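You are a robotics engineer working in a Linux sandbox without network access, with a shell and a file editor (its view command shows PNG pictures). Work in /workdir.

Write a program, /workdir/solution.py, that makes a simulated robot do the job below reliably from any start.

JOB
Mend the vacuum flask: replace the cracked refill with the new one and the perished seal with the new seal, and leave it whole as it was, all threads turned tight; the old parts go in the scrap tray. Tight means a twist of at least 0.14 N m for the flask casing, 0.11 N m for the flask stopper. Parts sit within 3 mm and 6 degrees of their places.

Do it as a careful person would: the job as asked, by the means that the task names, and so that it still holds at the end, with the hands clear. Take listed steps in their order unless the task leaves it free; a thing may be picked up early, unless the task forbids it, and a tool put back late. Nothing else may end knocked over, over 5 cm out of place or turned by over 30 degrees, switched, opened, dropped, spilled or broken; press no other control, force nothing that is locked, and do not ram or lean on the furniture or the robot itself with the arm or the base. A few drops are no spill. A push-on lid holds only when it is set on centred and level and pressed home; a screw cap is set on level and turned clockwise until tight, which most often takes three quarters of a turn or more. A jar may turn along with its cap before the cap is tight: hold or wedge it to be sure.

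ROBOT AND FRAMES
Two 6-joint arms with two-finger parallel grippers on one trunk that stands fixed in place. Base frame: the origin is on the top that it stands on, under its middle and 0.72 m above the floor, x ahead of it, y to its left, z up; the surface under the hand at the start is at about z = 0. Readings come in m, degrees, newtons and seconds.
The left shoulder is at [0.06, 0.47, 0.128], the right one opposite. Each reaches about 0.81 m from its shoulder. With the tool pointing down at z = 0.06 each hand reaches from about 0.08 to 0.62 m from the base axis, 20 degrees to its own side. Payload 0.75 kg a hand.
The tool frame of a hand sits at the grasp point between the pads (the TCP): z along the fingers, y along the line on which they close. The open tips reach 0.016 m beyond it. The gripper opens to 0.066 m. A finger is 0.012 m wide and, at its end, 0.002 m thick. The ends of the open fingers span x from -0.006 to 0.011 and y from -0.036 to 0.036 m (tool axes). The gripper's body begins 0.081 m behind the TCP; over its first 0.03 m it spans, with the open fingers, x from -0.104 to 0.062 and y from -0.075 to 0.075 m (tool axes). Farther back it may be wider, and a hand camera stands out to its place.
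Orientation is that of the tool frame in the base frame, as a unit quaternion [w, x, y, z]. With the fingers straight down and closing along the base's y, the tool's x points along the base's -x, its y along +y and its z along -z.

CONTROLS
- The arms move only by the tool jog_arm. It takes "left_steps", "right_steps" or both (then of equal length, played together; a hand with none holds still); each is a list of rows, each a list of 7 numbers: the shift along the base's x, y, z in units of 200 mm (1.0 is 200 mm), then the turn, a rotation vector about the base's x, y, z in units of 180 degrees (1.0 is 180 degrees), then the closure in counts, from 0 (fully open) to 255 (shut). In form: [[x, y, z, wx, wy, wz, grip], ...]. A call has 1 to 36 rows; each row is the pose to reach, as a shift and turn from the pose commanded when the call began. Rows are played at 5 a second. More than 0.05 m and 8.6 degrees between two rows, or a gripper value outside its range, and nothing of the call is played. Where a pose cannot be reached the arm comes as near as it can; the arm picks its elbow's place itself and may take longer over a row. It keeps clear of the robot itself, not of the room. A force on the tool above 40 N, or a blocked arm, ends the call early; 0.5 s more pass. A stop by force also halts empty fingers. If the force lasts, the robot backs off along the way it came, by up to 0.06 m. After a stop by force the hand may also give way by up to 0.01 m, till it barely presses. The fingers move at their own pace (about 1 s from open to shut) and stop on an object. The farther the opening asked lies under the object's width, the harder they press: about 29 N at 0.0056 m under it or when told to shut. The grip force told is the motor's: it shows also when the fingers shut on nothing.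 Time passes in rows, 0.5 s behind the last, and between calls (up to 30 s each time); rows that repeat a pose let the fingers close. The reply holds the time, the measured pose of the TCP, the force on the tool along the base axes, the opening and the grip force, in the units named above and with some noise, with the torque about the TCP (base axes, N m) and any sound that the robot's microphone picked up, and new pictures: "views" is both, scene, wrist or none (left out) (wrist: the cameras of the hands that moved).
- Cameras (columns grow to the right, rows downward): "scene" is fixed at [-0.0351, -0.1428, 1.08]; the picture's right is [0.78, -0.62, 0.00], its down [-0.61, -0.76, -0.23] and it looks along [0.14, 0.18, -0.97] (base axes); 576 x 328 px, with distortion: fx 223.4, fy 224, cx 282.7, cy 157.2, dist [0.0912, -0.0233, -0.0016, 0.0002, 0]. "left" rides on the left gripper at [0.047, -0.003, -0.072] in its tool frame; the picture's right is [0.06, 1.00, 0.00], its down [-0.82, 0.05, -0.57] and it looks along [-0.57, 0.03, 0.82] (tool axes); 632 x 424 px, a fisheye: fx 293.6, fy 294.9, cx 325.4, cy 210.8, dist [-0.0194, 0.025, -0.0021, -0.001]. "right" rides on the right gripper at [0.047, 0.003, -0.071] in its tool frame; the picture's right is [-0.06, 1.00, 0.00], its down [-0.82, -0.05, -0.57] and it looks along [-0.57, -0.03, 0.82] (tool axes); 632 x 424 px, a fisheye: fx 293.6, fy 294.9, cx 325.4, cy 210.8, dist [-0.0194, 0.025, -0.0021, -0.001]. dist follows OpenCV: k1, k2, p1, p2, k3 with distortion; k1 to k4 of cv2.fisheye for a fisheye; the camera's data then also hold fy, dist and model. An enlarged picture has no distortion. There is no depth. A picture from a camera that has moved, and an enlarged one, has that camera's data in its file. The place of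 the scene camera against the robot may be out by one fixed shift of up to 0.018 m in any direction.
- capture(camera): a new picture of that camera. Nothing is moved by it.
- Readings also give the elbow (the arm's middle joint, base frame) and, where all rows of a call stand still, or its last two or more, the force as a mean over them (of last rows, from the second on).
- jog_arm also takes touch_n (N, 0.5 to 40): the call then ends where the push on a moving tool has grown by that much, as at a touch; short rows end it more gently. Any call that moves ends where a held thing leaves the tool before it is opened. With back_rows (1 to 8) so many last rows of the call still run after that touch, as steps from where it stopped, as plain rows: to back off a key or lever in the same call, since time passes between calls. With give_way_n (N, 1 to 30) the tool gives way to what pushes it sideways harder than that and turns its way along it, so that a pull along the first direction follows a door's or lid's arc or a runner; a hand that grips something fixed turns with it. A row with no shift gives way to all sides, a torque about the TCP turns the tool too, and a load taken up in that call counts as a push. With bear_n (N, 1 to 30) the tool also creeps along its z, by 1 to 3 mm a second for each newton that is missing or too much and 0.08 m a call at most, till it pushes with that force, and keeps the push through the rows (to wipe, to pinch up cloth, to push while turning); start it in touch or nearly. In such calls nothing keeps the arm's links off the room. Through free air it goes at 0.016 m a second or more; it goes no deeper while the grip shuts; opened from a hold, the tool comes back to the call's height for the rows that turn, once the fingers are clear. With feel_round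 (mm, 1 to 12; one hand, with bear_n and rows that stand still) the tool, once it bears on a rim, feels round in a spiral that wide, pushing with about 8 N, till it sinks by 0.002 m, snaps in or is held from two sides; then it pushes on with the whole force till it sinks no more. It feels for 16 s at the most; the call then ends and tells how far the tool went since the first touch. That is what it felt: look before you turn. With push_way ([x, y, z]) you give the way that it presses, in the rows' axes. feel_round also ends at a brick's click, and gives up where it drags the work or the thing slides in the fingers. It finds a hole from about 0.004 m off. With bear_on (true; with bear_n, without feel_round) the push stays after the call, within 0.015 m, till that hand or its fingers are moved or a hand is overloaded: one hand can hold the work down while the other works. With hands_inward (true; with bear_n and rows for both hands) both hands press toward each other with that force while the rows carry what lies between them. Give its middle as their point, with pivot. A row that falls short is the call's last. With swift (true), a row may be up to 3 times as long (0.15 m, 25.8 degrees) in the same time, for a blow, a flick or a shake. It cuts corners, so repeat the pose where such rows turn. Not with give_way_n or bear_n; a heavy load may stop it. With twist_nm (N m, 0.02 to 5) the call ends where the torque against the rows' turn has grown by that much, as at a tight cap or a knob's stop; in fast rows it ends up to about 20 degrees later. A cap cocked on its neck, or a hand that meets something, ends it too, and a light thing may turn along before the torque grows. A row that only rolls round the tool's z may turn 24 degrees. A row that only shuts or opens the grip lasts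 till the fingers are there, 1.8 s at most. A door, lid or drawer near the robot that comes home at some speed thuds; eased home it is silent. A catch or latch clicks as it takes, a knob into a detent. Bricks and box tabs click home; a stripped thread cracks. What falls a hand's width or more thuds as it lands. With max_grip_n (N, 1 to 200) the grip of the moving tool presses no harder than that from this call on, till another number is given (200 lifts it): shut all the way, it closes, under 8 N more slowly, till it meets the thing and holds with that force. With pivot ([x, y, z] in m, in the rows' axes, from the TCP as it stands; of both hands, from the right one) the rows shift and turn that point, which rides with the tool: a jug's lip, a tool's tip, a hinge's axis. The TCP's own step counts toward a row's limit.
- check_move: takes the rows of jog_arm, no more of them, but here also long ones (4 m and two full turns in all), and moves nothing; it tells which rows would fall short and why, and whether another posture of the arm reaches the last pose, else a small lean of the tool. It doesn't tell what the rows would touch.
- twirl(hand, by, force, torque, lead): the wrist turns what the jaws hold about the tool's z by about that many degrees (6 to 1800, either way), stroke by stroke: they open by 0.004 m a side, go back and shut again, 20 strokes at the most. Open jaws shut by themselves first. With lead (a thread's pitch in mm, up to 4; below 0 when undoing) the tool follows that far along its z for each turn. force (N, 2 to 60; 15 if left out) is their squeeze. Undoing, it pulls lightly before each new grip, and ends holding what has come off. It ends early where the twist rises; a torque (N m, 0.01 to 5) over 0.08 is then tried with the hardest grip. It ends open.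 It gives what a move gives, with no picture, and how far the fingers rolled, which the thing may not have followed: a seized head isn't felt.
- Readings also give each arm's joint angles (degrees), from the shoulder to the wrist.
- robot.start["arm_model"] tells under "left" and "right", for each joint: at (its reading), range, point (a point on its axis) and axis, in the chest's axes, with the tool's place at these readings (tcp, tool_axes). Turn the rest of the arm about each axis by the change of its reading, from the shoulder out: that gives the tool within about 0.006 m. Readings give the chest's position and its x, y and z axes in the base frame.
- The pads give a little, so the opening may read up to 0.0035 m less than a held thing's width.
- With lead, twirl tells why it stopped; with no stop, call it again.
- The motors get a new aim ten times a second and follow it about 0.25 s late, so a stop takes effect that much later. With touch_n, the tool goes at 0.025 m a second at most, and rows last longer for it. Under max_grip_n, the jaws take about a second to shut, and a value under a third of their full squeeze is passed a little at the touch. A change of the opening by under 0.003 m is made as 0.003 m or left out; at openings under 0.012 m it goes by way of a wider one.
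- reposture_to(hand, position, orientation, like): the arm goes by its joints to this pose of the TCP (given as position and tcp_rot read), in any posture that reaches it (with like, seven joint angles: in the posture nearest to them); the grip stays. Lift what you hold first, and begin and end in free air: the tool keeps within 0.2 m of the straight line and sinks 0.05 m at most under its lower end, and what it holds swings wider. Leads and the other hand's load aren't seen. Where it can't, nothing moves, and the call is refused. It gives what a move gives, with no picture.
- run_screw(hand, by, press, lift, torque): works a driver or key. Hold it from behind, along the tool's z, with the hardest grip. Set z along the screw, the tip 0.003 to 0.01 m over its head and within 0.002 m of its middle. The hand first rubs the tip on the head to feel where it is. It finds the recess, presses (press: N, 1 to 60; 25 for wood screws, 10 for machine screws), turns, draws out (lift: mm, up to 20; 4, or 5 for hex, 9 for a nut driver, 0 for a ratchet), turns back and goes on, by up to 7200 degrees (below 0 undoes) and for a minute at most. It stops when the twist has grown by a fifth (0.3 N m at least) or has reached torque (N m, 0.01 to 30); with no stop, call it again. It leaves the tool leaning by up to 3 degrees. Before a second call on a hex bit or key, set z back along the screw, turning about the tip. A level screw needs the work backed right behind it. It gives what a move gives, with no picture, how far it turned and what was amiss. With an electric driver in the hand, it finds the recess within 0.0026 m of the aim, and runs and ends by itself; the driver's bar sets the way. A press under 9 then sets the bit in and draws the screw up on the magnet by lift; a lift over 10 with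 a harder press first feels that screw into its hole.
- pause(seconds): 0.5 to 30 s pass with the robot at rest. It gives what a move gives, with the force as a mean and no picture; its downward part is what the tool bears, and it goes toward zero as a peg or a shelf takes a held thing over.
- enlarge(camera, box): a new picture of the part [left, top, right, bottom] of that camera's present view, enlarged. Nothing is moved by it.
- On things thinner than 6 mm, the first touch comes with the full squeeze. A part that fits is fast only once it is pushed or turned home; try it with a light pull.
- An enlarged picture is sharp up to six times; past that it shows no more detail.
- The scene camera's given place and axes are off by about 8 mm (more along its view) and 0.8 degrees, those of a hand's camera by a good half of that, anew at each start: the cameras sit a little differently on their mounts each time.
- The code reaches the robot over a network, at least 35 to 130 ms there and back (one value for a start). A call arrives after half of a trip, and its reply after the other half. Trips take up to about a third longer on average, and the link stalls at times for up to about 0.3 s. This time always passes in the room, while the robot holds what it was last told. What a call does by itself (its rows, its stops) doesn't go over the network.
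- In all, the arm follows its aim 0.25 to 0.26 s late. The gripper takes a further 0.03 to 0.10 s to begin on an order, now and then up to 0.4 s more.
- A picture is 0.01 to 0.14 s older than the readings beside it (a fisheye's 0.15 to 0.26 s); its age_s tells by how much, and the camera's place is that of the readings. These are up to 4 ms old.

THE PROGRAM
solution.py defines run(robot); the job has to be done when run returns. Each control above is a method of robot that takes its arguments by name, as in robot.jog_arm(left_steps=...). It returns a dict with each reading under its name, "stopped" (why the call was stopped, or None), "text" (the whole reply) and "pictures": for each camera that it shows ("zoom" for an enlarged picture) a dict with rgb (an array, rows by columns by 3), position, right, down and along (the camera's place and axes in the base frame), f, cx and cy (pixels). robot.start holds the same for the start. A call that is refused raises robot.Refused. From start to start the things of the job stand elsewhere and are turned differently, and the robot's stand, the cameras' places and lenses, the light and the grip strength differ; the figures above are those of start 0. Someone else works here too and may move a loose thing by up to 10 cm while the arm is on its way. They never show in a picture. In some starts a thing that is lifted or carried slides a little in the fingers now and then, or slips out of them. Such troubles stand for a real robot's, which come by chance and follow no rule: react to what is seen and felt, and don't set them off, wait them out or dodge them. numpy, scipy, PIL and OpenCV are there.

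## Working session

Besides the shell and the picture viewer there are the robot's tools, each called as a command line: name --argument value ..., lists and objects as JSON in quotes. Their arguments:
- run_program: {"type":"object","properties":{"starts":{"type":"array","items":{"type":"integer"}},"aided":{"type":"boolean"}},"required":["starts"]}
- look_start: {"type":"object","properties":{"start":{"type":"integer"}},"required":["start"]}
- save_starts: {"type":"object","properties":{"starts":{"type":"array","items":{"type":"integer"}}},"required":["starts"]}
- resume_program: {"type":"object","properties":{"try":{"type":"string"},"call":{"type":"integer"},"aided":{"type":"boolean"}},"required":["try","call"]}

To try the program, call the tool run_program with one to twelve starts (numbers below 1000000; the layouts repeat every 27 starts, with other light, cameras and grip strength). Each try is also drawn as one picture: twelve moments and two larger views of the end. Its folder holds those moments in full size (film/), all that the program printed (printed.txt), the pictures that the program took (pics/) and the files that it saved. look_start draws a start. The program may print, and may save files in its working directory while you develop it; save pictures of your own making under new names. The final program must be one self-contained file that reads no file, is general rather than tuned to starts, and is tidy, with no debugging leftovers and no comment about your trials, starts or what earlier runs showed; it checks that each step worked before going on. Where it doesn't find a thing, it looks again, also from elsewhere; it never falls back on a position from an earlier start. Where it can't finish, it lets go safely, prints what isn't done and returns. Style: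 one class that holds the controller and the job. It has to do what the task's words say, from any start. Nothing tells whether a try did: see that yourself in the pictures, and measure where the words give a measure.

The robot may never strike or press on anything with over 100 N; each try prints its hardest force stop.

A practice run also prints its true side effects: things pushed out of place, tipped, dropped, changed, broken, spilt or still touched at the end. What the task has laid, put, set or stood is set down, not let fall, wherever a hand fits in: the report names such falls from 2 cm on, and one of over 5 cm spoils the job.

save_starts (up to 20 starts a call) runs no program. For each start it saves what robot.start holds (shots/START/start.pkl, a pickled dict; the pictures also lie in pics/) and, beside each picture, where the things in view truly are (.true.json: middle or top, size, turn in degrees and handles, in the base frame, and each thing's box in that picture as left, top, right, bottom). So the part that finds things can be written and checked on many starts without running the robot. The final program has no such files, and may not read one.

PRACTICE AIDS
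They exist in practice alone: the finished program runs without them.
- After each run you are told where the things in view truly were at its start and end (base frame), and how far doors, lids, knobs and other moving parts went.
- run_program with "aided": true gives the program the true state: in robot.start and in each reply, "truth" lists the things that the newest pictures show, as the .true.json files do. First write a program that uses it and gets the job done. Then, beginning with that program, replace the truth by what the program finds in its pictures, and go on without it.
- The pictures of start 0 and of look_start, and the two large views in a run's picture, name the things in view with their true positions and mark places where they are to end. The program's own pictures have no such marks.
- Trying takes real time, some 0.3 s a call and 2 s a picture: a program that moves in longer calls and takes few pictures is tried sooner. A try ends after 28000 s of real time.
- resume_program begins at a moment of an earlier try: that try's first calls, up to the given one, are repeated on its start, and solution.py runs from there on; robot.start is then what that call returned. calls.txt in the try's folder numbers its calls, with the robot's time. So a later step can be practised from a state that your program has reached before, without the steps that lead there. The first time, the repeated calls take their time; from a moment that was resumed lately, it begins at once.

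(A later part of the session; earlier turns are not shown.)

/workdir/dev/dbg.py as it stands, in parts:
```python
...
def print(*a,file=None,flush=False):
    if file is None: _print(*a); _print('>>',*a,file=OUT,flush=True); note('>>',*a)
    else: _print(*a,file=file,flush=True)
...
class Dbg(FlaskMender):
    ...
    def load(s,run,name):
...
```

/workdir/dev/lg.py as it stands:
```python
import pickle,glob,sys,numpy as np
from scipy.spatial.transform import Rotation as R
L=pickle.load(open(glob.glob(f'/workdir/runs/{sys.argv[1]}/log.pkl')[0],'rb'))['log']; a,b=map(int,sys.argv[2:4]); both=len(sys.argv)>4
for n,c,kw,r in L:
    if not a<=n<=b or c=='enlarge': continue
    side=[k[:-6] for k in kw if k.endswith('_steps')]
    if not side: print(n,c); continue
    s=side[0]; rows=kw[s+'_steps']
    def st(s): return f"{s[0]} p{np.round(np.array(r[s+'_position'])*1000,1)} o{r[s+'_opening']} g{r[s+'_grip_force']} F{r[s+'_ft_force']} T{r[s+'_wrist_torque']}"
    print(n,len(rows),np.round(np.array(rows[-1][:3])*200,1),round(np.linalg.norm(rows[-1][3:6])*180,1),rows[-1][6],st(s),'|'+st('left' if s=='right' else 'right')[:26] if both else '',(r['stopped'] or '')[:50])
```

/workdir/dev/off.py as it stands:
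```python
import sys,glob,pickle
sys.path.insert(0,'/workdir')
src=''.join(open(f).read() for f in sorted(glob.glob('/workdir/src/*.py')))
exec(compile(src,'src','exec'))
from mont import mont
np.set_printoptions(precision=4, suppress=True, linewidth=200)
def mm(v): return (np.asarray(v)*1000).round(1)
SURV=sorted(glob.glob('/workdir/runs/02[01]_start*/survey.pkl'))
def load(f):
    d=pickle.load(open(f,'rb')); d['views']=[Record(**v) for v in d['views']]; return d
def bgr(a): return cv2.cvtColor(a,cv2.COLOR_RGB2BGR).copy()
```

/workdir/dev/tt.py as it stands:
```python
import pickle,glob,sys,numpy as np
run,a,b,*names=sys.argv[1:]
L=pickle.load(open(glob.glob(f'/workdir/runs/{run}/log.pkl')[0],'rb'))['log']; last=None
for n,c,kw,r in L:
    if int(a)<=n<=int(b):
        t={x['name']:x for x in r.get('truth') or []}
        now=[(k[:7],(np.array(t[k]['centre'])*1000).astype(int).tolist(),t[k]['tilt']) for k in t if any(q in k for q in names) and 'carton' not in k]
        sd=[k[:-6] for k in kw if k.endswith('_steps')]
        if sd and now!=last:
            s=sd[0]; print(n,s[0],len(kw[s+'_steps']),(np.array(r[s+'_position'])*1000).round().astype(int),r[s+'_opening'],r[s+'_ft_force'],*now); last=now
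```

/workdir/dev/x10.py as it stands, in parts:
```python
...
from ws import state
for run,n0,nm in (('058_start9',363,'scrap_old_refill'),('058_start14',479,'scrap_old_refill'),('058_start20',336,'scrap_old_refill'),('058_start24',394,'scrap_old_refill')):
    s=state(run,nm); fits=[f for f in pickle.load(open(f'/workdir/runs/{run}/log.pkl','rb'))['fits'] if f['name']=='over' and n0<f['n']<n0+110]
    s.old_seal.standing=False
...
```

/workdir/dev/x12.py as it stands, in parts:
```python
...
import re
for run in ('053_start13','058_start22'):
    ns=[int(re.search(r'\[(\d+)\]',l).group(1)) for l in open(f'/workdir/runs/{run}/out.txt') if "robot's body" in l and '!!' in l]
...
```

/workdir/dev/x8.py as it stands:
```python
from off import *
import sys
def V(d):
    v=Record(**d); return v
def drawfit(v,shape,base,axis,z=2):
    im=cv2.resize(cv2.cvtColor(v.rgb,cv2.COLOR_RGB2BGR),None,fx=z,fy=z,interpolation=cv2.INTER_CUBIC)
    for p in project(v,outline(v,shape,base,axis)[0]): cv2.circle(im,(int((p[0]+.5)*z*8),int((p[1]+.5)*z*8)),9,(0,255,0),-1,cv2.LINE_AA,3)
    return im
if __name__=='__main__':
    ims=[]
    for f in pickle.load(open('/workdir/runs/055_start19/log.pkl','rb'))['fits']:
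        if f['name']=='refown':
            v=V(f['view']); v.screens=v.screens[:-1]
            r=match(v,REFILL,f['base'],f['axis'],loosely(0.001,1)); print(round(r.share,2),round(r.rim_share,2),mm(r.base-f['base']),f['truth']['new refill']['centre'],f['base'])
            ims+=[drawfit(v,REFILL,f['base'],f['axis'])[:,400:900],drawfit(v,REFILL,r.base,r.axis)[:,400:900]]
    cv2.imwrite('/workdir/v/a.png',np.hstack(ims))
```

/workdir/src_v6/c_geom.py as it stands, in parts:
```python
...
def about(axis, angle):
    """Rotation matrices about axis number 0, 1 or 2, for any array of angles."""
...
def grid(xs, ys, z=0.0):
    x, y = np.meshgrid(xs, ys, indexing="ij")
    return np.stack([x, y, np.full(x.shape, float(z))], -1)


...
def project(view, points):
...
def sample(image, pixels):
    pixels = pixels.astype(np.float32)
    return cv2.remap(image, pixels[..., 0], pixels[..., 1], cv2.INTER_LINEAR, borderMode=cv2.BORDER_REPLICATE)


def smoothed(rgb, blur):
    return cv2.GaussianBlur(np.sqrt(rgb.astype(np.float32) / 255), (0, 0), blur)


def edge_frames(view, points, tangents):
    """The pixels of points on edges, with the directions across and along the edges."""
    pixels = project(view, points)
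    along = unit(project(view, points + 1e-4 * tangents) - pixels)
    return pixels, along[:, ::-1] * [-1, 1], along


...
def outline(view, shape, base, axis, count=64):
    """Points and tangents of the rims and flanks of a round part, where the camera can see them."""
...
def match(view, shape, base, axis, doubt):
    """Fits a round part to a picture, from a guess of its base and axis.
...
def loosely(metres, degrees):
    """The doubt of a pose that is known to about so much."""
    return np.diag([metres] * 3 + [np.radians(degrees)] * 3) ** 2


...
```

resume_program --try "058_start21" --call 409 --aided true

```text
start 21: the program ran to its end; ended at 1030 s after 394 calls; force stops 1, the hardest at 40 N; side effects: vac foot is still touched; vac seal is still touched; picture: runs/060_start21/film.png
truly, at the start (base frame, m): flask foot middle [0.251, 0.34, 0.018], turned 60.0 degrees; new refill middle [0.01, 0.286, 0.073], turned 22.0 degrees; new seal middle [0.127, 0.203, 0.006], turned 133.0 degrees; flask casing middle [0.251, 0.34, 0.103], turned 60.0 degrees; flask cup middle [0.251, 0.34, 0.179], turned 60.0 degrees; scrap tray top [0.078, -0.233, 0.004], turned 86.0 degrees
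truly, at the end (base frame, m): flask foot middle [0.255, 0.125, 0.018], turned 35.0 degrees; new refill middle [0.007, 0.283, 0.073], turned 23.0 degrees; new seal middle [0.125, 0.206, 0.006], turned 127.0 degrees; flask casing middle [0.265, 0.241, 0.079], turned 96.0 degrees; flask cup middle [0.265, 0.241, 0.155], turned 96.0 degrees; scrap tray middle [0.079, -0.231, 0.015], turned 86.0 degrees; mug middle [-0.3, 0.32, 0.048], turned -70.0 degrees
```

```bash
cd /workdir; cut -c1-150 runs/060_start21/out.txt; cd dev; cat > x13.py <<'E'
from x8 import *
ims=[]
for run in ('059_start19','060_start21'):
  for f in pickle.load(open(f'/workdir/runs/{run}/log.pkl','rb'))['fits']:
    if f['name'].startswith('hand'):
        v=V(f['view']); v.screens=v.screens[:-1]; (p,a),(b,ax)=f['pose'],f['load']; shape=globals()[f['name'][4:]]
        im=drawfit(v,shape,p+a@b,a@ax,1)[:,170:480].copy(); cv2.putText(im,f['tag'],(5,20),0,0.6,(0,0,255),2); ims.append(cv2.resize(im,(217,297)))
while len(ims)%9: ims.append(np.zeros_like(ims[0]))
cv2.imwrite('/workdir/v/a.png',np.vstack([np.hstack(ims[i:i+9]) for i in range(0,len(ims),9)]))
E
python3 x13.py
```

```text
   [514] fit l REFILL 0.58 off [-0.9  1.8 -2.2] tilt [0.2 0.2]
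   [602] route left gap 4 to [251.8 116.5 196. ]
   [605] route left gap 3 to [264.6 235.2 135.9]
   [646] route left gap 3 to [252.4 118.3 215. ]
   [649] route left gap 3 to [264.8 237.1 155. ]
   [689] route left gap 3 to [251.7 115.8 196.9]
   !! [803] jog_arm ['stopped in row 1 (left hand): the force on the tool passed its limit at 40 N (the readings are from after the ']
hot(t,f'{dip} table')
                         ~~~~~~^^^^^^^^^^^^^
  File "solution.py", line 1349, in lift
    self.grip(hand, 0, thing.shape.squeeze)
    ~~~~~~~~~^^^^^^^^^^^^^^^^^^^^^^^^^^^^^^
  File "solution.py", line 1935, in grip
    super().grip(h,width,force)
    ~~~~~~~~~~~~^^^^^^^^^^^^^^^
  File "solution.py", line 753, in grip
    self.play(hand, [self.read_pose(hand)], closure_for(width), max_grip_n=force)
    ~~~~~~~~~^^^^^^^^^^^^^^^^^^^^^^^^^^^^^^^^^^^^^^^^^^^^^^^^^^^^^^^^^^^^^^^^^^^^
  File "solution.py", line 681, in play
    self.require("torque grew" in stopped, stopped)
    ~~~~~~~~~~~~^^^^^^^^^^^^^^^^^^^^^^^^^^^^^^^^^^^
  File "solution.py", line 604, in require
    raise RuntimeError(complaint)
RuntimeError: stopped in row 1 (left hand): the force on the tool passed its limit at 40 N (the readings are from after the stop); the commanded pose 

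|  | calls 803 t 1029.7
```

View /workdir/v/a.png

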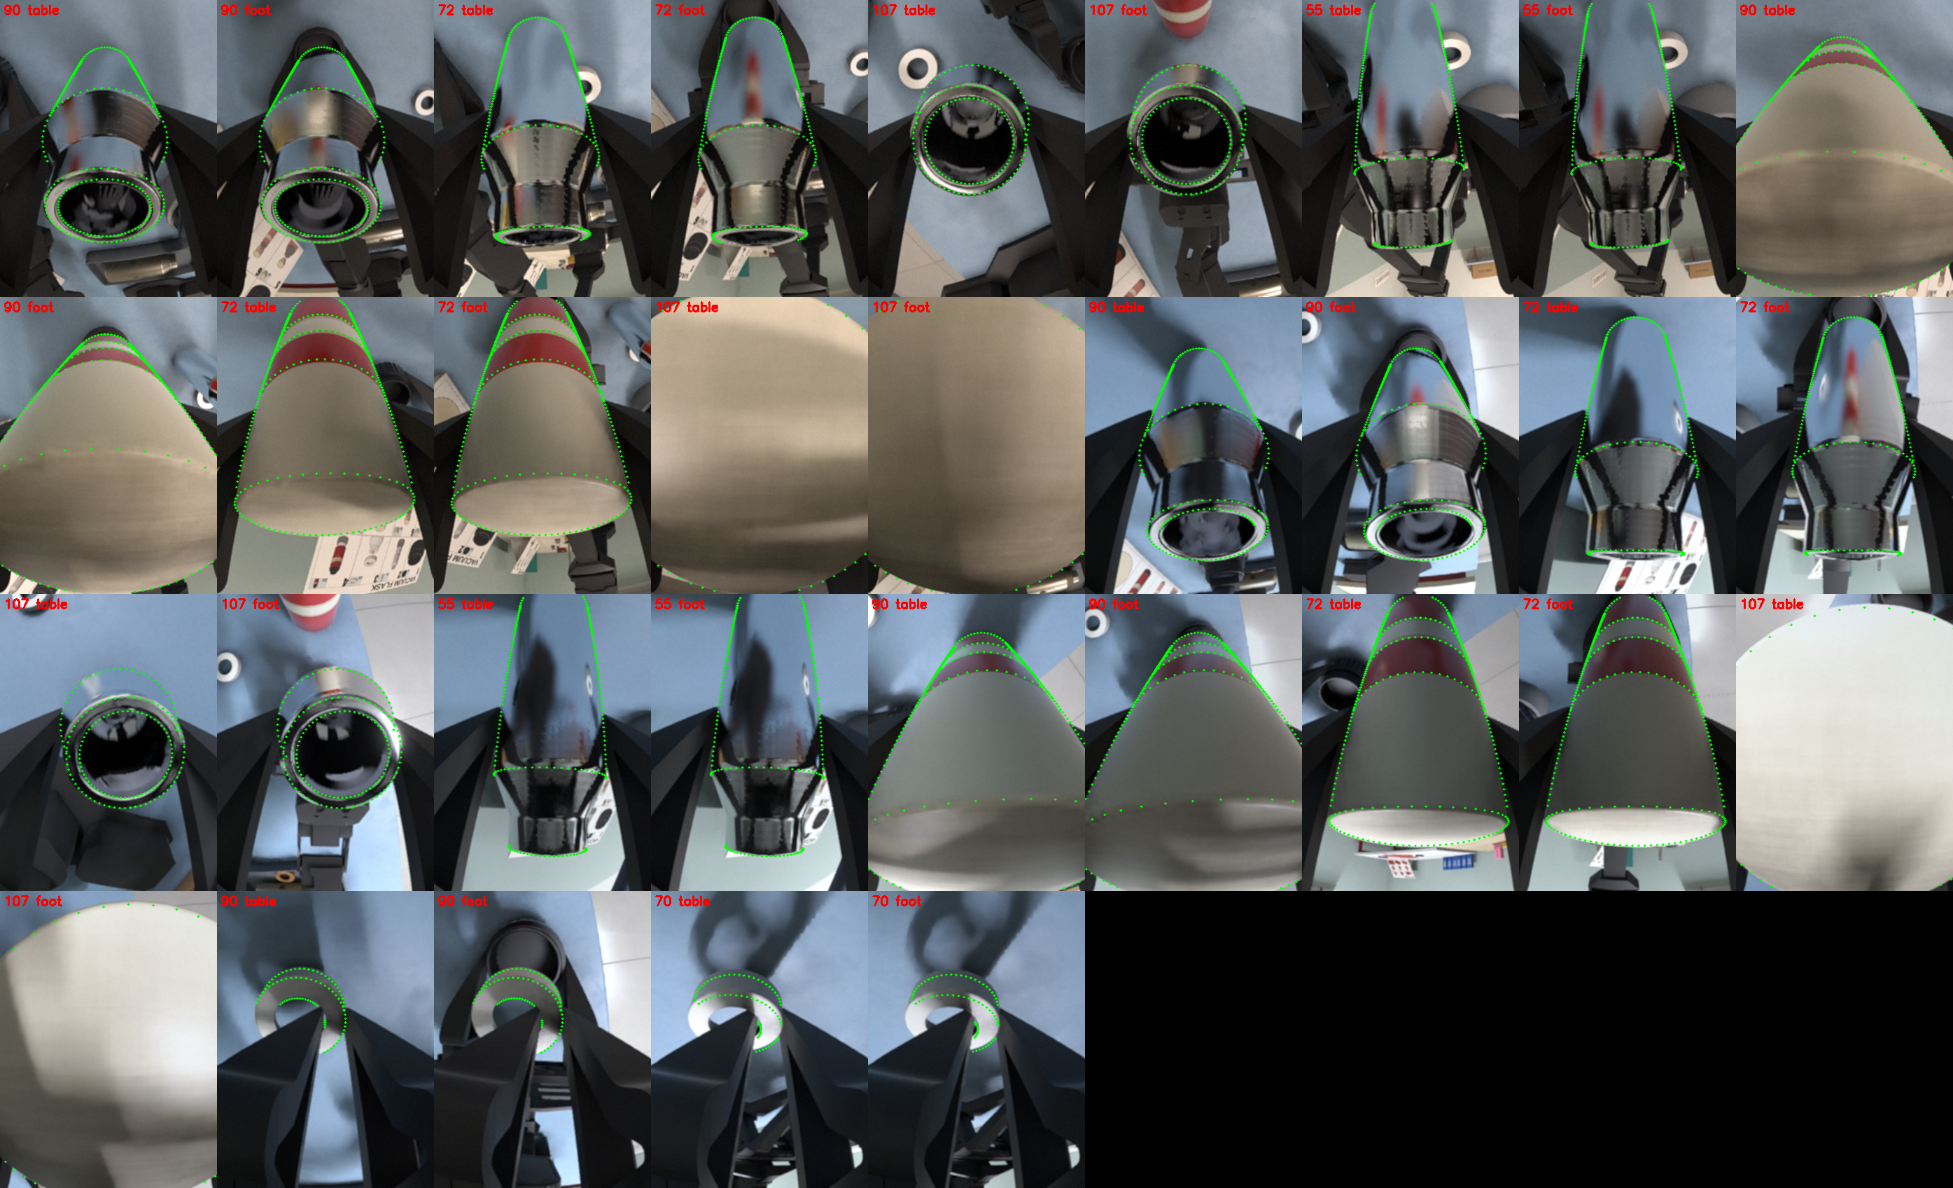

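```bash
cd /workdir; python3 dev/lg.py 060_start21 792 803 | cut -c1-150; python3 dev/tt.py 060_start21 790 803 "new seal" | cut -c1-120 | tail -5;  python3 dev/lg.py 060_start21 728 736 | cut -c1-150; grep -l "passed its limit" runs/0[45]*/out.txt; grep -h -A2 "passed its limit" runs/053_start9/out.txt runs/053_start18/out.txt | cut -c1-140
```

```text
793 32 [-33.1  15.5  -7. ] 160.5 0 l p[113.7 210.2  57.4] o0.0659 g0.0 F[0.2, 0.2, 2.7] T[0.05, 0.01, -0.03]  
794 1 [ -1.7  -0.2 -17.1] 0.8 0 l p[112.  209.5  40. ] o0.0659 g0.0 F[0.2, -0.3, 1.6] T[0.11, 0.0, -0.01]  
795 pause
797 2 [0. 0. 0.] 0.0 170 l p[111.5 209.8  38.8] o0.0226 g0.0 F[1.1, -1.5, 0.8] T[-0.15, -0.04, 0.02]  
798 1 [1.6 2.1 4.5] 0.5 170 l p[111.9 211.   40.6] o0.0226 g0.1 F[0.5, -4.0, -2.1] T[-0.1, -0.09, -0.06]  
799 4 [ -0.8   0.4 -10.3] 0.7 170 l p[112.6 211.8  34.2] o0.0226 g0.1 F[0.4, -0.9, 2.0] T[0.13, 0.05, 0.04]  
800 3 [-1.5 -0.4 -7.8] 0.5 170 l p[111.  211.6  26.1] o0.0226 g0.0 F[-0.4, -1.2, 3.3] T[0.11, -0.01, -0.07]  
801 3 [ 0.6  0.3 -6.9] 0.7 170 l p[111.8 211.1  19.6] o0.0226 g0.1 F[0.7, -0.3, 1.5] T[0.07, 0.04, 0.04]  
802 1 [-0.2  0.4  0.5] 0.9 170 l p[111.4 212.3  18.9] o0.0226 g0.1 F[0.0, -2.1, 0.4] T[0.11, 0.0, -0.02]  
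803 2 [0. 0. 0.] 0.0 255 l p[111.4 212.4  19. ] o0.0113 g2.6 F[-0.6, 0.2, 0.1] T[-0.13, -0.01, 0.06]  stopped in row 1 (left hand): the force on the t
790 l 9 [145 194  62] 0.0659 [0.1, -2.9, 1.0] ('new sea', [126, 207, 6], 0)
803 l 2 [111 212  19] 0.0113 [-0.6, 0.2, 0.1] ('new sea', [125, 206, 6], 1)
728 1 [-0.6 -2.6  3.1] 0.9 170 l p[144.5 199.7  19.7] o0.0218 g0.1 F[0.7, -0.7, -2.2] T[0.09, 0.05, 0.05]  
729 1 [-1.2 -1.4  1.2] 0.9 170 l p[144.2 197.3  21. ] o0.0218 g0.0 F[0.4, -1.0, -2.4] T[0.14, 0.02, -0.04]  
730 1 [-0.4  2.4 -0.1] 0.7 170 l p[143.  198.7  21.6] o0.0218 g0.2 F[0.6, -0.3, -2.9] T[-0.14, 0.05, 0.03]  
731 1 [ 1.4  0.2 -4.4] 0.4 170 l p[143.5 198.5  21.7] o0.0218 g0.1 F[-1.0, 2.5, 0.3] T[0.08, 0.08, 0.05]  
732 2 [0. 0. 0.] 0.0 255 l p[143.9 197.3  21.8] o0.0097 g17.3 F[0.6, 0.6, 1.0] T[0.11, 0.06, 0.04]  
733 3 [ 0.2 -0.2 23.9] 0.5 255 l p[143.5 200.   39.6] o0.0097 g17.0 F[0.0, -0.2, -3.3] T[-0.14, 0.0, 0.02]  
734 pause
735 capture
736 19 [123.9 -82.   66.1] 1.7 255 l p[270.1 112.7 113. ] o0.0097 g17.6 F[0.9, -0.3, 2.3] T[0.11, 0.04, -0.03]  
runs/040_start27/out.txt
runs/042_start4/out.txt
runs/044_start14/out.txt
runs/044_start2/out.txt
runs/047_start11/out.txt
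runs/053_start18/out.txt
runs/053_start9/out.txt
   !! [428] jog_arm ['stopped in row 1 (left hand): the force on the tool passed its limit at 40 N (the readings are from after the ']
>> scrap_old_seal: stopped in row 1 (left hand): the force on the tool passed its limit at 40 N (the readings are from after the stop); the 
   [428] at play < grip < grip < lift < pick < take_for_scrap < scrap_old_seal
>> scrap_old_seal: the left hand can't reach its aim
--
   !! [617] jog_arm ['stopped in row 3 (left hand): the force on the tool passed its limit at 40 N (the readings are from after the ']
>> fit_new_seal: stopped in row 3 (left hand): the force on the tool passed its limit at 40 N (the readings are from after the stop); the co
   [617] at play < nudge < push_down < push_down < press_top < press_top < <genexpr> < fit_new_seal
>> The casing is tight at 0.51 N m.
```

```bash
cd /workdir/dev; cat > x14.py <<'E'
from x8 import *
import time
def dataset():
    out=[]
    for run in ('059_start19','060_start21'):
        for f in pickle.load(open(f'/workdir/runs/{run}/log.pkl','rb'))['fits']:
            if f['name'].startswith('hand'):
                v=V(f['view']); v.screens=v.screens[:-1]; (p,a),(b,ax)=f['pose'],f['load']
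                out.append((run[:3]+' '+f['name'][4:]+' '+f['tag'],v,globals()[f['name'][4:]],p,a,p+a@b,a@ax))
    for run in ('054_start19','056_start19','057_start19','058_start13','058_start22','058_start24','058_start14','058_start1','058_start9','058_start20','058_start21','058_start23','058_start25','058_start26'):
        for f in pickle.load(open(f'/workdir/runs/{run}/log.pkl','rb'))['fits']:
            if f['name'].startswith('slid'):
                v=V(f['view']); p,a=f['pose']; shape=globals()[f['name'][4:]]; b,ax=f['load']
                T=f['truth'].get({'REFILL':'new refill','CASING':'flask casing','FLASK':'flask foot'}[f['name'][4:]])
                out.append((f"{run[:3]}_{run[9:]} {f['name'][4:]} {f['n']} tz{T['foot_top_z'][0]*1000:.0f} tilt{T['tilt']}",v,shape,p,a,p+a@b,a@ax))
    return out
def likely_grips(view, shape, point, axes, base, axis, count=6, flank=0.3, cap=0.2, off=0.06, px=2, blur=1.2):
    image, rated = smoothed(view.rgb, blur), []
    moves = grid(np.arange(-0.004, 0.0041, 0.001), np.arange(-0.01, 0.01, 0.001)).reshape(-1, 3)[:, :2]
    for swing in axes @ about(1, np.radians(np.r_[-96:-30:4, -30:30:2, 30:97:4])):
        way = swing @ axis
        shifts = moves @ [np.cross(axes[:, 1], way), way]
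        for slide in np.arange(0.005, max(shape.height + base @ axis, 0.006), 0.02):
            start = point + swing @ base - slide * way
            points, tangents = outline(view, shape, start, way, 32)
            if len(points) < 10: continue
            normals = edge_frames(view, points, tangents)[1]
            pixels = project(view, points + shifts[:, None])
            contrast = np.linalg.norm(sample(image, pixels + px*normals) - sample(image, pixels - px*normals), axis=-1)
            merit = (np.minimum(contrast, cap) - off) @ np.where(np.abs(tangents @ way) < 0.5, 1, flank)
            rated.append((merit.max(), start + shifts[merit.argmax()], way))
    return sorted(rated, key=lambda r: -r[0])[:count]
if __name__=='__main__':
    kw=eval('dict(%s)'%(sys.argv[1] if len(sys.argv)>1 else ''))
    for tag,v,shape,p,a,B,A in dataset():
        t=time.time(); base,axis=-shape.aside*[0,1,0]+[0,0,shape.grip-shape.aside[2]*0+(shape.aside[2]*-1 if False else 0)],np.array([0,0,-1.0])
        base=np.array([0,((B-p)@a)[1],shape.grip-shape.aside[2]])
        c=likely_grips(v,shape,p,a,base,axis,**kw); t=time.time()-t
        sw=lambda x:np.degrees(np.arctan2(*(x@a)[[0,2]]*[1,-1]))
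        m=[match(v,shape,b,w,loosely(0.001,0.7)) for _,b,w in c[:3]]
        print(f'{tag:34s}',' | '.join(f'{k:.1f} s{sw(w)-sw(A):.0f} z{1000*(b-B)@A:.0f} >{f.share:.2f}/{f.rim_share:.2f} s{sw(f.axis)-sw(A):.0f} z{1000*(f.base-B)@A:.0f}' for (k,b,w),f in zip(c,m)),f'{t:.1f}s')
E
python3 x14.py
```

```text
059 REFILL 90 table                7.2 s0 z-1 >0.71/0.84 s-1 z-1 | 6.3 s2 z1 >0.59/0.64 s1 z2 | 6.3 s-2 z-1 >0.72/0.85 s-1 z-1 0.8s
059 REFILL 90 foot                 12.6 s0 z-0 >0.75/0.75 s-0 z0 | 11.3 s2 z-0 >0.76/0.70 s0 z1 | 11.0 s-2 z-1 >0.74/0.76 s-0 z0 0.8s
059 REFILL 72 table                6.1 s0 z-0 >0.77/0.77 s0 z1 | 5.1 s2 z1 >0.72/0.61 s1 z0 | 4.6 s102 z121 >0.40/0.32 s103 z123 0.7s
059 REFILL 72 foot                 9.8 s0 z-0 >0.78/0.81 s0 z0 | 9.2 s-2 z-1 >0.77/0.79 s0 z0 | 8.7 s4 z-25 >0.55/0.30 s4 z-25 0.8s
059 REFILL 107 table               9.7 s35 z-17 >0.52/0.50 s36 z-15 | 8.8 s-5 z1 >0.86/0.86 s-2 z1 | 8.6 s-7 z-2 >0.71/0.71 s-6 z-2 0.8s
059 REFILL 107 foot                8.9 s-5 z-2 >0.73/0.73 s-2 z-2 | 8.9 s35 z-10 >0.51/0.49 s36 z-10 | 8.9 s-7 z-2 >0.71/0.71 s-6 z-1 0.8s
059 REFILL 55 table                4.6 s1 z1 >0.78/0.68 s1 z1 | 4.6 s131 z173 >0.36/0.28 s130 z172 | 4.6 s33 z3 >0.39/0.41 s33 z3 0.9s
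059 REFILL 55 foot                 4.5 s1 z1 >0.74/0.67 s1 z1 | 4.4 s131 z173 >0.40/0.35 s130 z171 | 4.3 s33 z3 >0.34/0.38 s34 z5 0.9s
059 CASING 90 table                8.9 s-0 z-0 >0.82/0.85 s0 z0 | 7.4 s6 z-62 >0.48/0.48 s8 z-62 | 7.2 s6 z-54 >0.43/0.43 s8 z-54 1.3s
059 CASING 90 foot                 11.6 s-0 z-0 >0.88/0.86 s0 z0 | 9.1 s2 z-68 >0.71/0.43 s1 z-70 | 8.3 s-0 z-76 >0.72/0.48 s1 z-77 1.4s
059 CASING 72 table                10.2 s-0 z0 >0.84/0.79 s0 z0 | 7.8 s2 z0 >0.86/0.79 s0 z0 | 6.6 s-0 z5 >0.84/0.79 s0 z0 1.3s
059 CASING 72 foot                 14.3 s-0 z1 >0.92/0.85 s-0 z1 | 9.9 s-0 z5 >0.92/0.85 s-0 z1 | 9.5 s-0 z-31 >0.76/0.50 s0 z-29 1.3s
059 CASING 107 table               2.1 s-3 z0 >0.96/0.96 s-0 z-0 | 1.8 s1 z0 >0.94/0.94 s0 z-0 | 1.8 s3 z-1 >1.00/1.00 s0 z-0 1.3s
059 CASING 107 foot                1.8 s-3 z0 >0.98/0.98 s-0 z-0 | 1.6 s-7 z1 >0.59/0.59 s-4 z0 | 1.6 s-1 z0 >0.98/0.98 s-0 z-0 1.3s
060 REFILL 90 table                7.4 s-0 z-1 >0.63/0.75 s-0 z0 | 6.0 s2 z1 >0.61/0.69 s0 z0 | 5.8 s6 z1 >0.39/0.36 s3 z0 0.8s
060 REFILL 90 foot                 13.1 s-0 z-1 >0.78/0.78 s-0 z0 | 12.0 s2 z1 >0.79/0.72 s1 z0 | 10.3 s-2 z-1 >0.60/0.59 s-1 z-1 0.9s
060 REFILL 72 table                4.3 s18 z2 >0.34/0.37 s18 z3 | 4.3 s-2 z-2 >0.55/0.70 s-1 z-0 | 4.2 s20 z4 >0.33/0.36 s20 z4 0.8s
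060 REFILL 72 foot                 7.4 s-0 z-4 >0.67/0.52 s0 z-2 | 6.7 s2 z-12 >0.62/0.40 s2 z-11 | 6.6 s-2 z-2 >0.69/0.79 s-1 z-0 0.9s
060 REFILL 107 table               7.6 s31 z-24 >0.45/0.45 s30 z-28 | 7.3 s35 z-20 >0.48/0.47 s33 z-24 | 6.5 s43 z-6 >0.40/0.41 s42 z-8 0.9s
060 REFILL 107 foot                9.1 s-3 z0 >0.76/0.76 s-1 z1 | 8.3 s-5 z1 >0.73/0.73 s-1 z1 | 7.6 s-3 z-5 >0.58/0.58 s-2 z-4 0.9s
060 REFILL 55 table                4.3 s35 z5 >0.35/0.33 s36 z7 | 4.2 s37 z11 >0.31/0.32 s37 z10 | 4.1 s33 z3 >0.39/0.35 s35 z5 0.9s
060 REFILL 55 foot                 4.4 s33 z3 >0.41/0.36 s35 z5 | 4.3 s35 z5 >0.36/0.30 s36 z6 | 4.3 s37 z11 >0.38/0.36 s38 z11 0.9s
060 CASING 90 table                8.0 s-0 z0 >0.78/0.78 s0 z0 | 7.8 s10 z-62 >0.50/0.50 s11 z-63 | 6.9 s10 z-52 >0.46/0.46 s11 z-53 1.4s
060 CASING 90 foot                 9.3 s-0 z0 >0.83/0.81 s0 z-0 | 6.6 s2 z-72 >0.62/0.42 s1 z-73 | 6.1 s-0 z-29 >0.63/0.40 s0 z-30 1.4s
060 CASING 72 table                12.7 s-0 z1 >0.86/0.83 s0 z1 | 9.9 s2 z1 >0.86/0.83 s0 z1 | 8.9 s2 z4 >0.86/0.82 s0 z1 1.3s
060 CASING 72 foot                 15.0 s-0 z1 >0.89/0.87 s-0 z1 | 9.5 s-2 z1 >0.90/0.87 s-0 z1 | 9.2 s2 z1 >0.89/0.86 s-0 z1 1.3s
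060 CASING 107 table               2.3 s3 z0 >0.98/0.98 s0 z0 | 2.3 s1 z-0 >0.98/0.98 s0 z0 | 2.0 s-1 z-0 >0.98/0.98 s0 z0 1.4s
060 CASING 107 foot                1.9 s1 z-0 >0.98/0.98 s-0 z0 | 1.8 s-1 z-0 >0.98/0.98 s-0 z0 | 1.6 s-3 z0 >0.98/0.98 s-0 z0 1.4s
060 NEW_SEAL 90 table              2.7 s0 z1 >0.91/0.91 s0 z0 | 2.5 s2 z1 >0.90/0.90 s0 z0 | 2.4 s-2 z-0 >0.91/0.91 s-0 z0 0.1s
060 NEW_SEAL 90 foot               3.3 s0 z1 >0.89/0.89 s-0 z1 | 3.2 s2 z1 >0.89/0.89 s-0 z1 | 3.0 s-2 z3 >0.89/0.89 s-1 z1 0.1s
060 NEW_SEAL 70 table              4.3 s2 z-0 >0.87/0.87 s1 z0 | 4.3 s-2 z-1 >0.88/0.88 s-0 z-0 | 4.3 s-0 z-1 >0.87/0.87 s0 z0 0.1s
060 NEW_SEAL 70 foot               4.2 s-2 z-1 >0.87/0.87 s-0 z0 | 4.2 s2 z-0 >0.85/0.85 s1 z0 | 4.2 s-0 z-1 >0.87/0.87 s0 z0 0.1s
054_19 CASING 379 tz21 tilt0       8.8 s2 z-16 >0.61/0.60 s2 z-16 | 8.6 s6 z-72 >0.47/0.47 s6 z-72 | 8.4 s-0 z-15 >0.85/0.91 s0 z-16 1.4s
054_19 CASING 426 tz18 tilt0       9.7 s6 z-30 >0.72/0.72 s7 z-30 | 9.4 s6 z-31 >0.69/0.69 s7 z-30 | 9.2 s0 z-32 >0.90/0.94 s0 z-32 1.4s
054_19 CASING 471 tz19 tilt0       10.2 s4 z-51 >0.68/0.68 s5 z-51 | 9.7 s0 z-53 >0.90/0.92 s0 z-53 | 9.7 s4 z-52 >0.67/0.67 s5 z-51 1.4s
054_19 REFILL 510 tz17 tilt1       8.0 s-2 z-0 >0.64/0.74 s-1 z-1 | 7.7 s-0 z-0 >0.64/0.74 s-1 z-1 | 6.2 s2 z-1 >0.54/0.66 s0 z-1 0.9s
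054_19 REFILL 516 tz25 tilt0       7.8 s-2 z-0 >0.62/0.70 s-1 z-1 | 7.7 s-0 z-0 >0.62/0.70 s-1 z-1 | 6.2 s2 z-1 >0.59/0.67 s1 z-1 0.9s
054_19 REFILL 559 tz20 tilt0       8.3 s-0 z-9 >0.65/0.73 s-1 z-9 | 7.3 s-2 z-9 >0.65/0.73 s-1 z-9 | 7.3 s2 z-10 >0.60/0.71 s1 z-9 0.9s
054_19 REFILL 565 tz27 tilt3       8.6 s-3 z1 >0.63/0.75 s-4 z1 | 8.5 s-1 z1 >0.73/0.70 s-1 z0 | 7.8 s1 z2 >0.49/0.50 s2 z2 0.9s
054_19 REFILL 605 tz19 tilt1       8.9 s0 z-18 >0.84/0.80 s-1 z-19 | 8.7 s-2 z-20 >0.78/0.74 s-1 z-20 | 8.3 s6 z-18 >0.68/0.58 s7 z-17 0.9s
054_19 REFILL 611 tz13 tilt0       8.7 s0 z-19 >0.84/0.81 s-1 z-19 | 8.5 s-2 z-20 >0.80/0.76 s-1 z-19 | 8.2 s6 z-18 >0.65/0.59 s7 z-17 0.9s
056_19 REFILL 382 tz26 tilt1       7.4 s2 z-0 >0.63/0.70 s1 z-0 | 7.1 s-0 z-0 >0.68/0.66 s0 z-0 | 6.6 s-2 z-0 >0.68/0.65 s-0 z-0 0.9s
056_19 REFILL 419 tz19 tilt1       8.0 s8 z-17 >0.45/0.44 s7 z-17 | 8.0 s0 z-17 >0.67/0.69 s0 z-16 | 7.7 s10 z-13 >0.57/0.45 s12 z-10 0.9s
056_19 REFILL 425 tz17 tilt1       8.2 s8 z-17 >0.55/0.51 s8 z-17 | 7.8 s0 z-17 >0.65/0.72 s0 z-16 | 7.4 s-2 z-16 >0.65/0.72 s0 z-16 0.9s
056_19 REFILL 461 tz17 tilt1       9.0 s48 z-4 >0.56/0.41 s46 z-3 | 8.5 s0 z-25 >0.64/0.75 s0 z-24 | 8.3 s8 z-23 >0.50/0.48 s9 z-21 0.9s
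056_19 REFILL 467 tz26 tilt2       9.1 s-2 z-0 >0.71/0.71 s-1 z1 | 8.9 s-0 z-0 >0.57/0.62 s-0 z0 | 8.7 s6 z2 >0.47/0.41 s7 z3 0.9s
056_19 CASING 548 tz20 tilt0       9.2 s0 z-24 >0.85/0.90 s0 z-24 | 9.0 s2 z-25 >0.59/0.58 s1 z-24 | 8.0 s6 z-80 >0.45/0.45 s6 z-81 1.4s
057_19 REFILL 622 tz57 tilt2       12.1 s-1 z-4 >0.77/0.69 s-1 z-4 | 11.5 s1 z-3 >0.77/0.68 s-1 z-4 | 10.7 s-3 z-5 >0.77/0.69 s-1 z-4 0.9s
058_13 REFILL 470 tz79 tilt10      12.1 s12 z11 >0.64/0.68 s12 z11 | 11.3 s10 z9 >0.72/0.76 s10 z10 | 9.6 s14 z12 >0.58/0.65 s12 z12 0.9s
058_13 REFILL 480 tz82 tilt9       11.2 s10 z10 >0.65/0.72 s10 z11 | 10.9 s8 z8 >0.67/0.72 s8 z9 | 10.2 s14 z13 >0.61/0.49 s12 z12 0.9s
058_13 REFILL 490 tz80 tilt8       11.2 s8 z9 >0.69/0.74 s7 z9 | 11.0 s10 z11 >0.61/0.61 s9 z11 | 9.9 s14 z13 >0.64/0.62 s13 z14 0.9s
058_13 REFILL 504 tz66 tilt8       7.4 s8 z9 >0.49/0.61 s8 z10 | 7.1 s10 z11 >0.59/0.66 s8 z11 | 6.6 s6 z8 >0.54/0.72 s7 z9 0.8s
058_13 REFILL 509 tz37 tilt9       6.7 s8 z9 >0.59/0.69 s7 z9 | 5.9 s10 z9 >0.62/0.63 s10 z10 | 5.6 s6 z8 >0.59/0.69 s7 z9 0.9s
058_22 FLASK 63 tz25 tilt1         7.6 s2 z-76 >0.50/0.50 s2 z-75 | 6.4 s2 z-56 >0.48/0.48 s2 z-56 | 6.0 s-0 z-67 >0.56/0.45 s0 z-67 1.4s
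```

```bash
cd /workdir/dev; cat > x15.py <<'E'
from x14 import *
kw=eval('dict(%s)'%(sys.argv[1] if len(sys.argv)>1 else '')); bad=0
for tag,v,shape,p,a,B,A in dataset():
    t=time.time(); base=np.array([0,((B-p)@a)[1],shape.grip-shape.aside[2]]); axis=np.array([0,0,-1.0])
    c=likely_grips(v,shape,p,a,base,axis,count=30,**kw)
    sw=lambda x:np.degrees(np.arctan2(*(x@a)[[0,2]]*[1,-1]))
    m=[match(v,shape,b,w,loosely(0.001,0.7)) for _,b,w in c]; M=[f.share+f.rim_share for f in m]; k=int(np.argmax(M)); f=m[k]
    wrong=[x for x,g in zip(M,m) if abs(sw(g.axis)-sw(f.axis))>5 or abs((g.base-f.base)@A)>0.007]
    line=f'{tag:34s} #{k} {M[k]:.2f} s{sw(f.axis)-sw(A):.0f} z{1000*(f.base-B)@A:.0f} other {max(wrong,default=0):.2f} {time.time()-t:.1f}s'
    if k>5 or M[k]<1.35 or max(wrong,default=0)>M[k]-0.2: print(line)
E
python3 x15.py; echo; python3 x15.py "px=1.2,blur=0.9,cap=0.15,off=0.05"
```

```text
059 REFILL 107 table               #10 1.74 s0 z1 other 1.48 3.9s
059 REFILL 107 foot                #23 1.73 s0 z1 other 1.44 3.9s
060 REFILL 72 table                #4 1.27 s-0 z0 other 0.88 4.0s
060 REFILL 107 table               #5 1.46 s-1 z0 other 1.35 3.6s
060 REFILL 55 table                #22 1.26 s-2 z-0 other 0.86 4.5s
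060 REFILL 55 foot                 #11 1.27 s-1 z-0 other 0.89 4.3s
060 CASING 90 foot                 #16 1.65 s0 z-0 other 1.16 5.8s
054_19 CASING 379 tz21 tilt0       #17 1.77 s0 z-16 other 1.27 4.4s
054_19 REFILL 510 tz17 tilt1       #1 1.39 s-1 z-1 other 1.25 4.1s
054_19 REFILL 516 tz25 tilt0       #6 1.33 s-1 z-1 other 1.13 4.1s
056_19 REFILL 382 tz26 tilt1       #1 1.34 s0 z-0 other 1.17 4.6s
057_19 REFILL 622 tz57 tilt2       #0 1.45 s-1 z-4 other 1.31 4.7s
058_13 REFILL 490 tz80 tilt8       #0 1.43 s7 z9 other 1.26 4.8s
058_13 REFILL 504 tz66 tilt8       #10 1.32 s19 z18 other 1.28 4.6s
058_13 REFILL 509 tz37 tilt9       #0 1.29 s7 z9 other 0.95 4.2s
058_22 FLASK 63 tz25 tilt1         #6 1.45 s-0 z-0 other 1.17 3.4s

059 REFILL 107 table               #6 1.77 s0 z1 other 1.48 4.0s
059 REFILL 107 foot                #15 1.73 s0 z1 other 1.47 3.9s
060 REFILL 72 table                #1 1.27 s-0 z0 other 0.88 4.1s
060 REFILL 107 table               #6 1.46 s-1 z0 other 1.35 3.6s
060 REFILL 55 table                #3 1.26 s-2 z-0 other 0.91 4.1s
060 REFILL 55 foot                 #2 1.21 s-0 z-1 other 0.98 4.1s
060 CASING 90 foot                 #16 1.65 s0 z-0 other 1.16 5.0s
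060 CASING 72 table                #6 1.70 s0 z1 other 1.06 6.0s
060 NEW_SEAL 90 table              #6 1.82 s1 z0 other 1.31 1.2s
054_19 CASING 379 tz21 tilt0       #7 1.77 s0 z-16 other 1.27 4.4s
054_19 REFILL 510 tz17 tilt1       #0 1.39 s-1 z-1 other 1.25 3.9s
054_19 REFILL 516 tz25 tilt0       #2 1.34 s-0 z-1 other 1.16 3.9s
056_19 REFILL 382 tz26 tilt1       #1 1.34 s0 z-0 other 1.17 4.4s
056_19 REFILL 419 tz19 tilt1       #9 1.37 s0 z-16 other 1.14 4.6s
056_19 REFILL 425 tz17 tilt1       #7 1.37 s0 z-16 other 1.07 4.3s
057_19 REFILL 622 tz57 tilt2       #2 1.47 s-2 z-5 other 1.29 4.6s
058_13 REFILL 504 tz66 tilt8       #6 1.32 s19 z18 other 1.26 4.4s
058_13 REFILL 509 tz37 tilt9       #0 1.28 s7 z9 other 1.21 3.7s
058_22 FLASK 63 tz25 tilt1         #2 1.19 s2 z-30 other 1.15 3.0s
```

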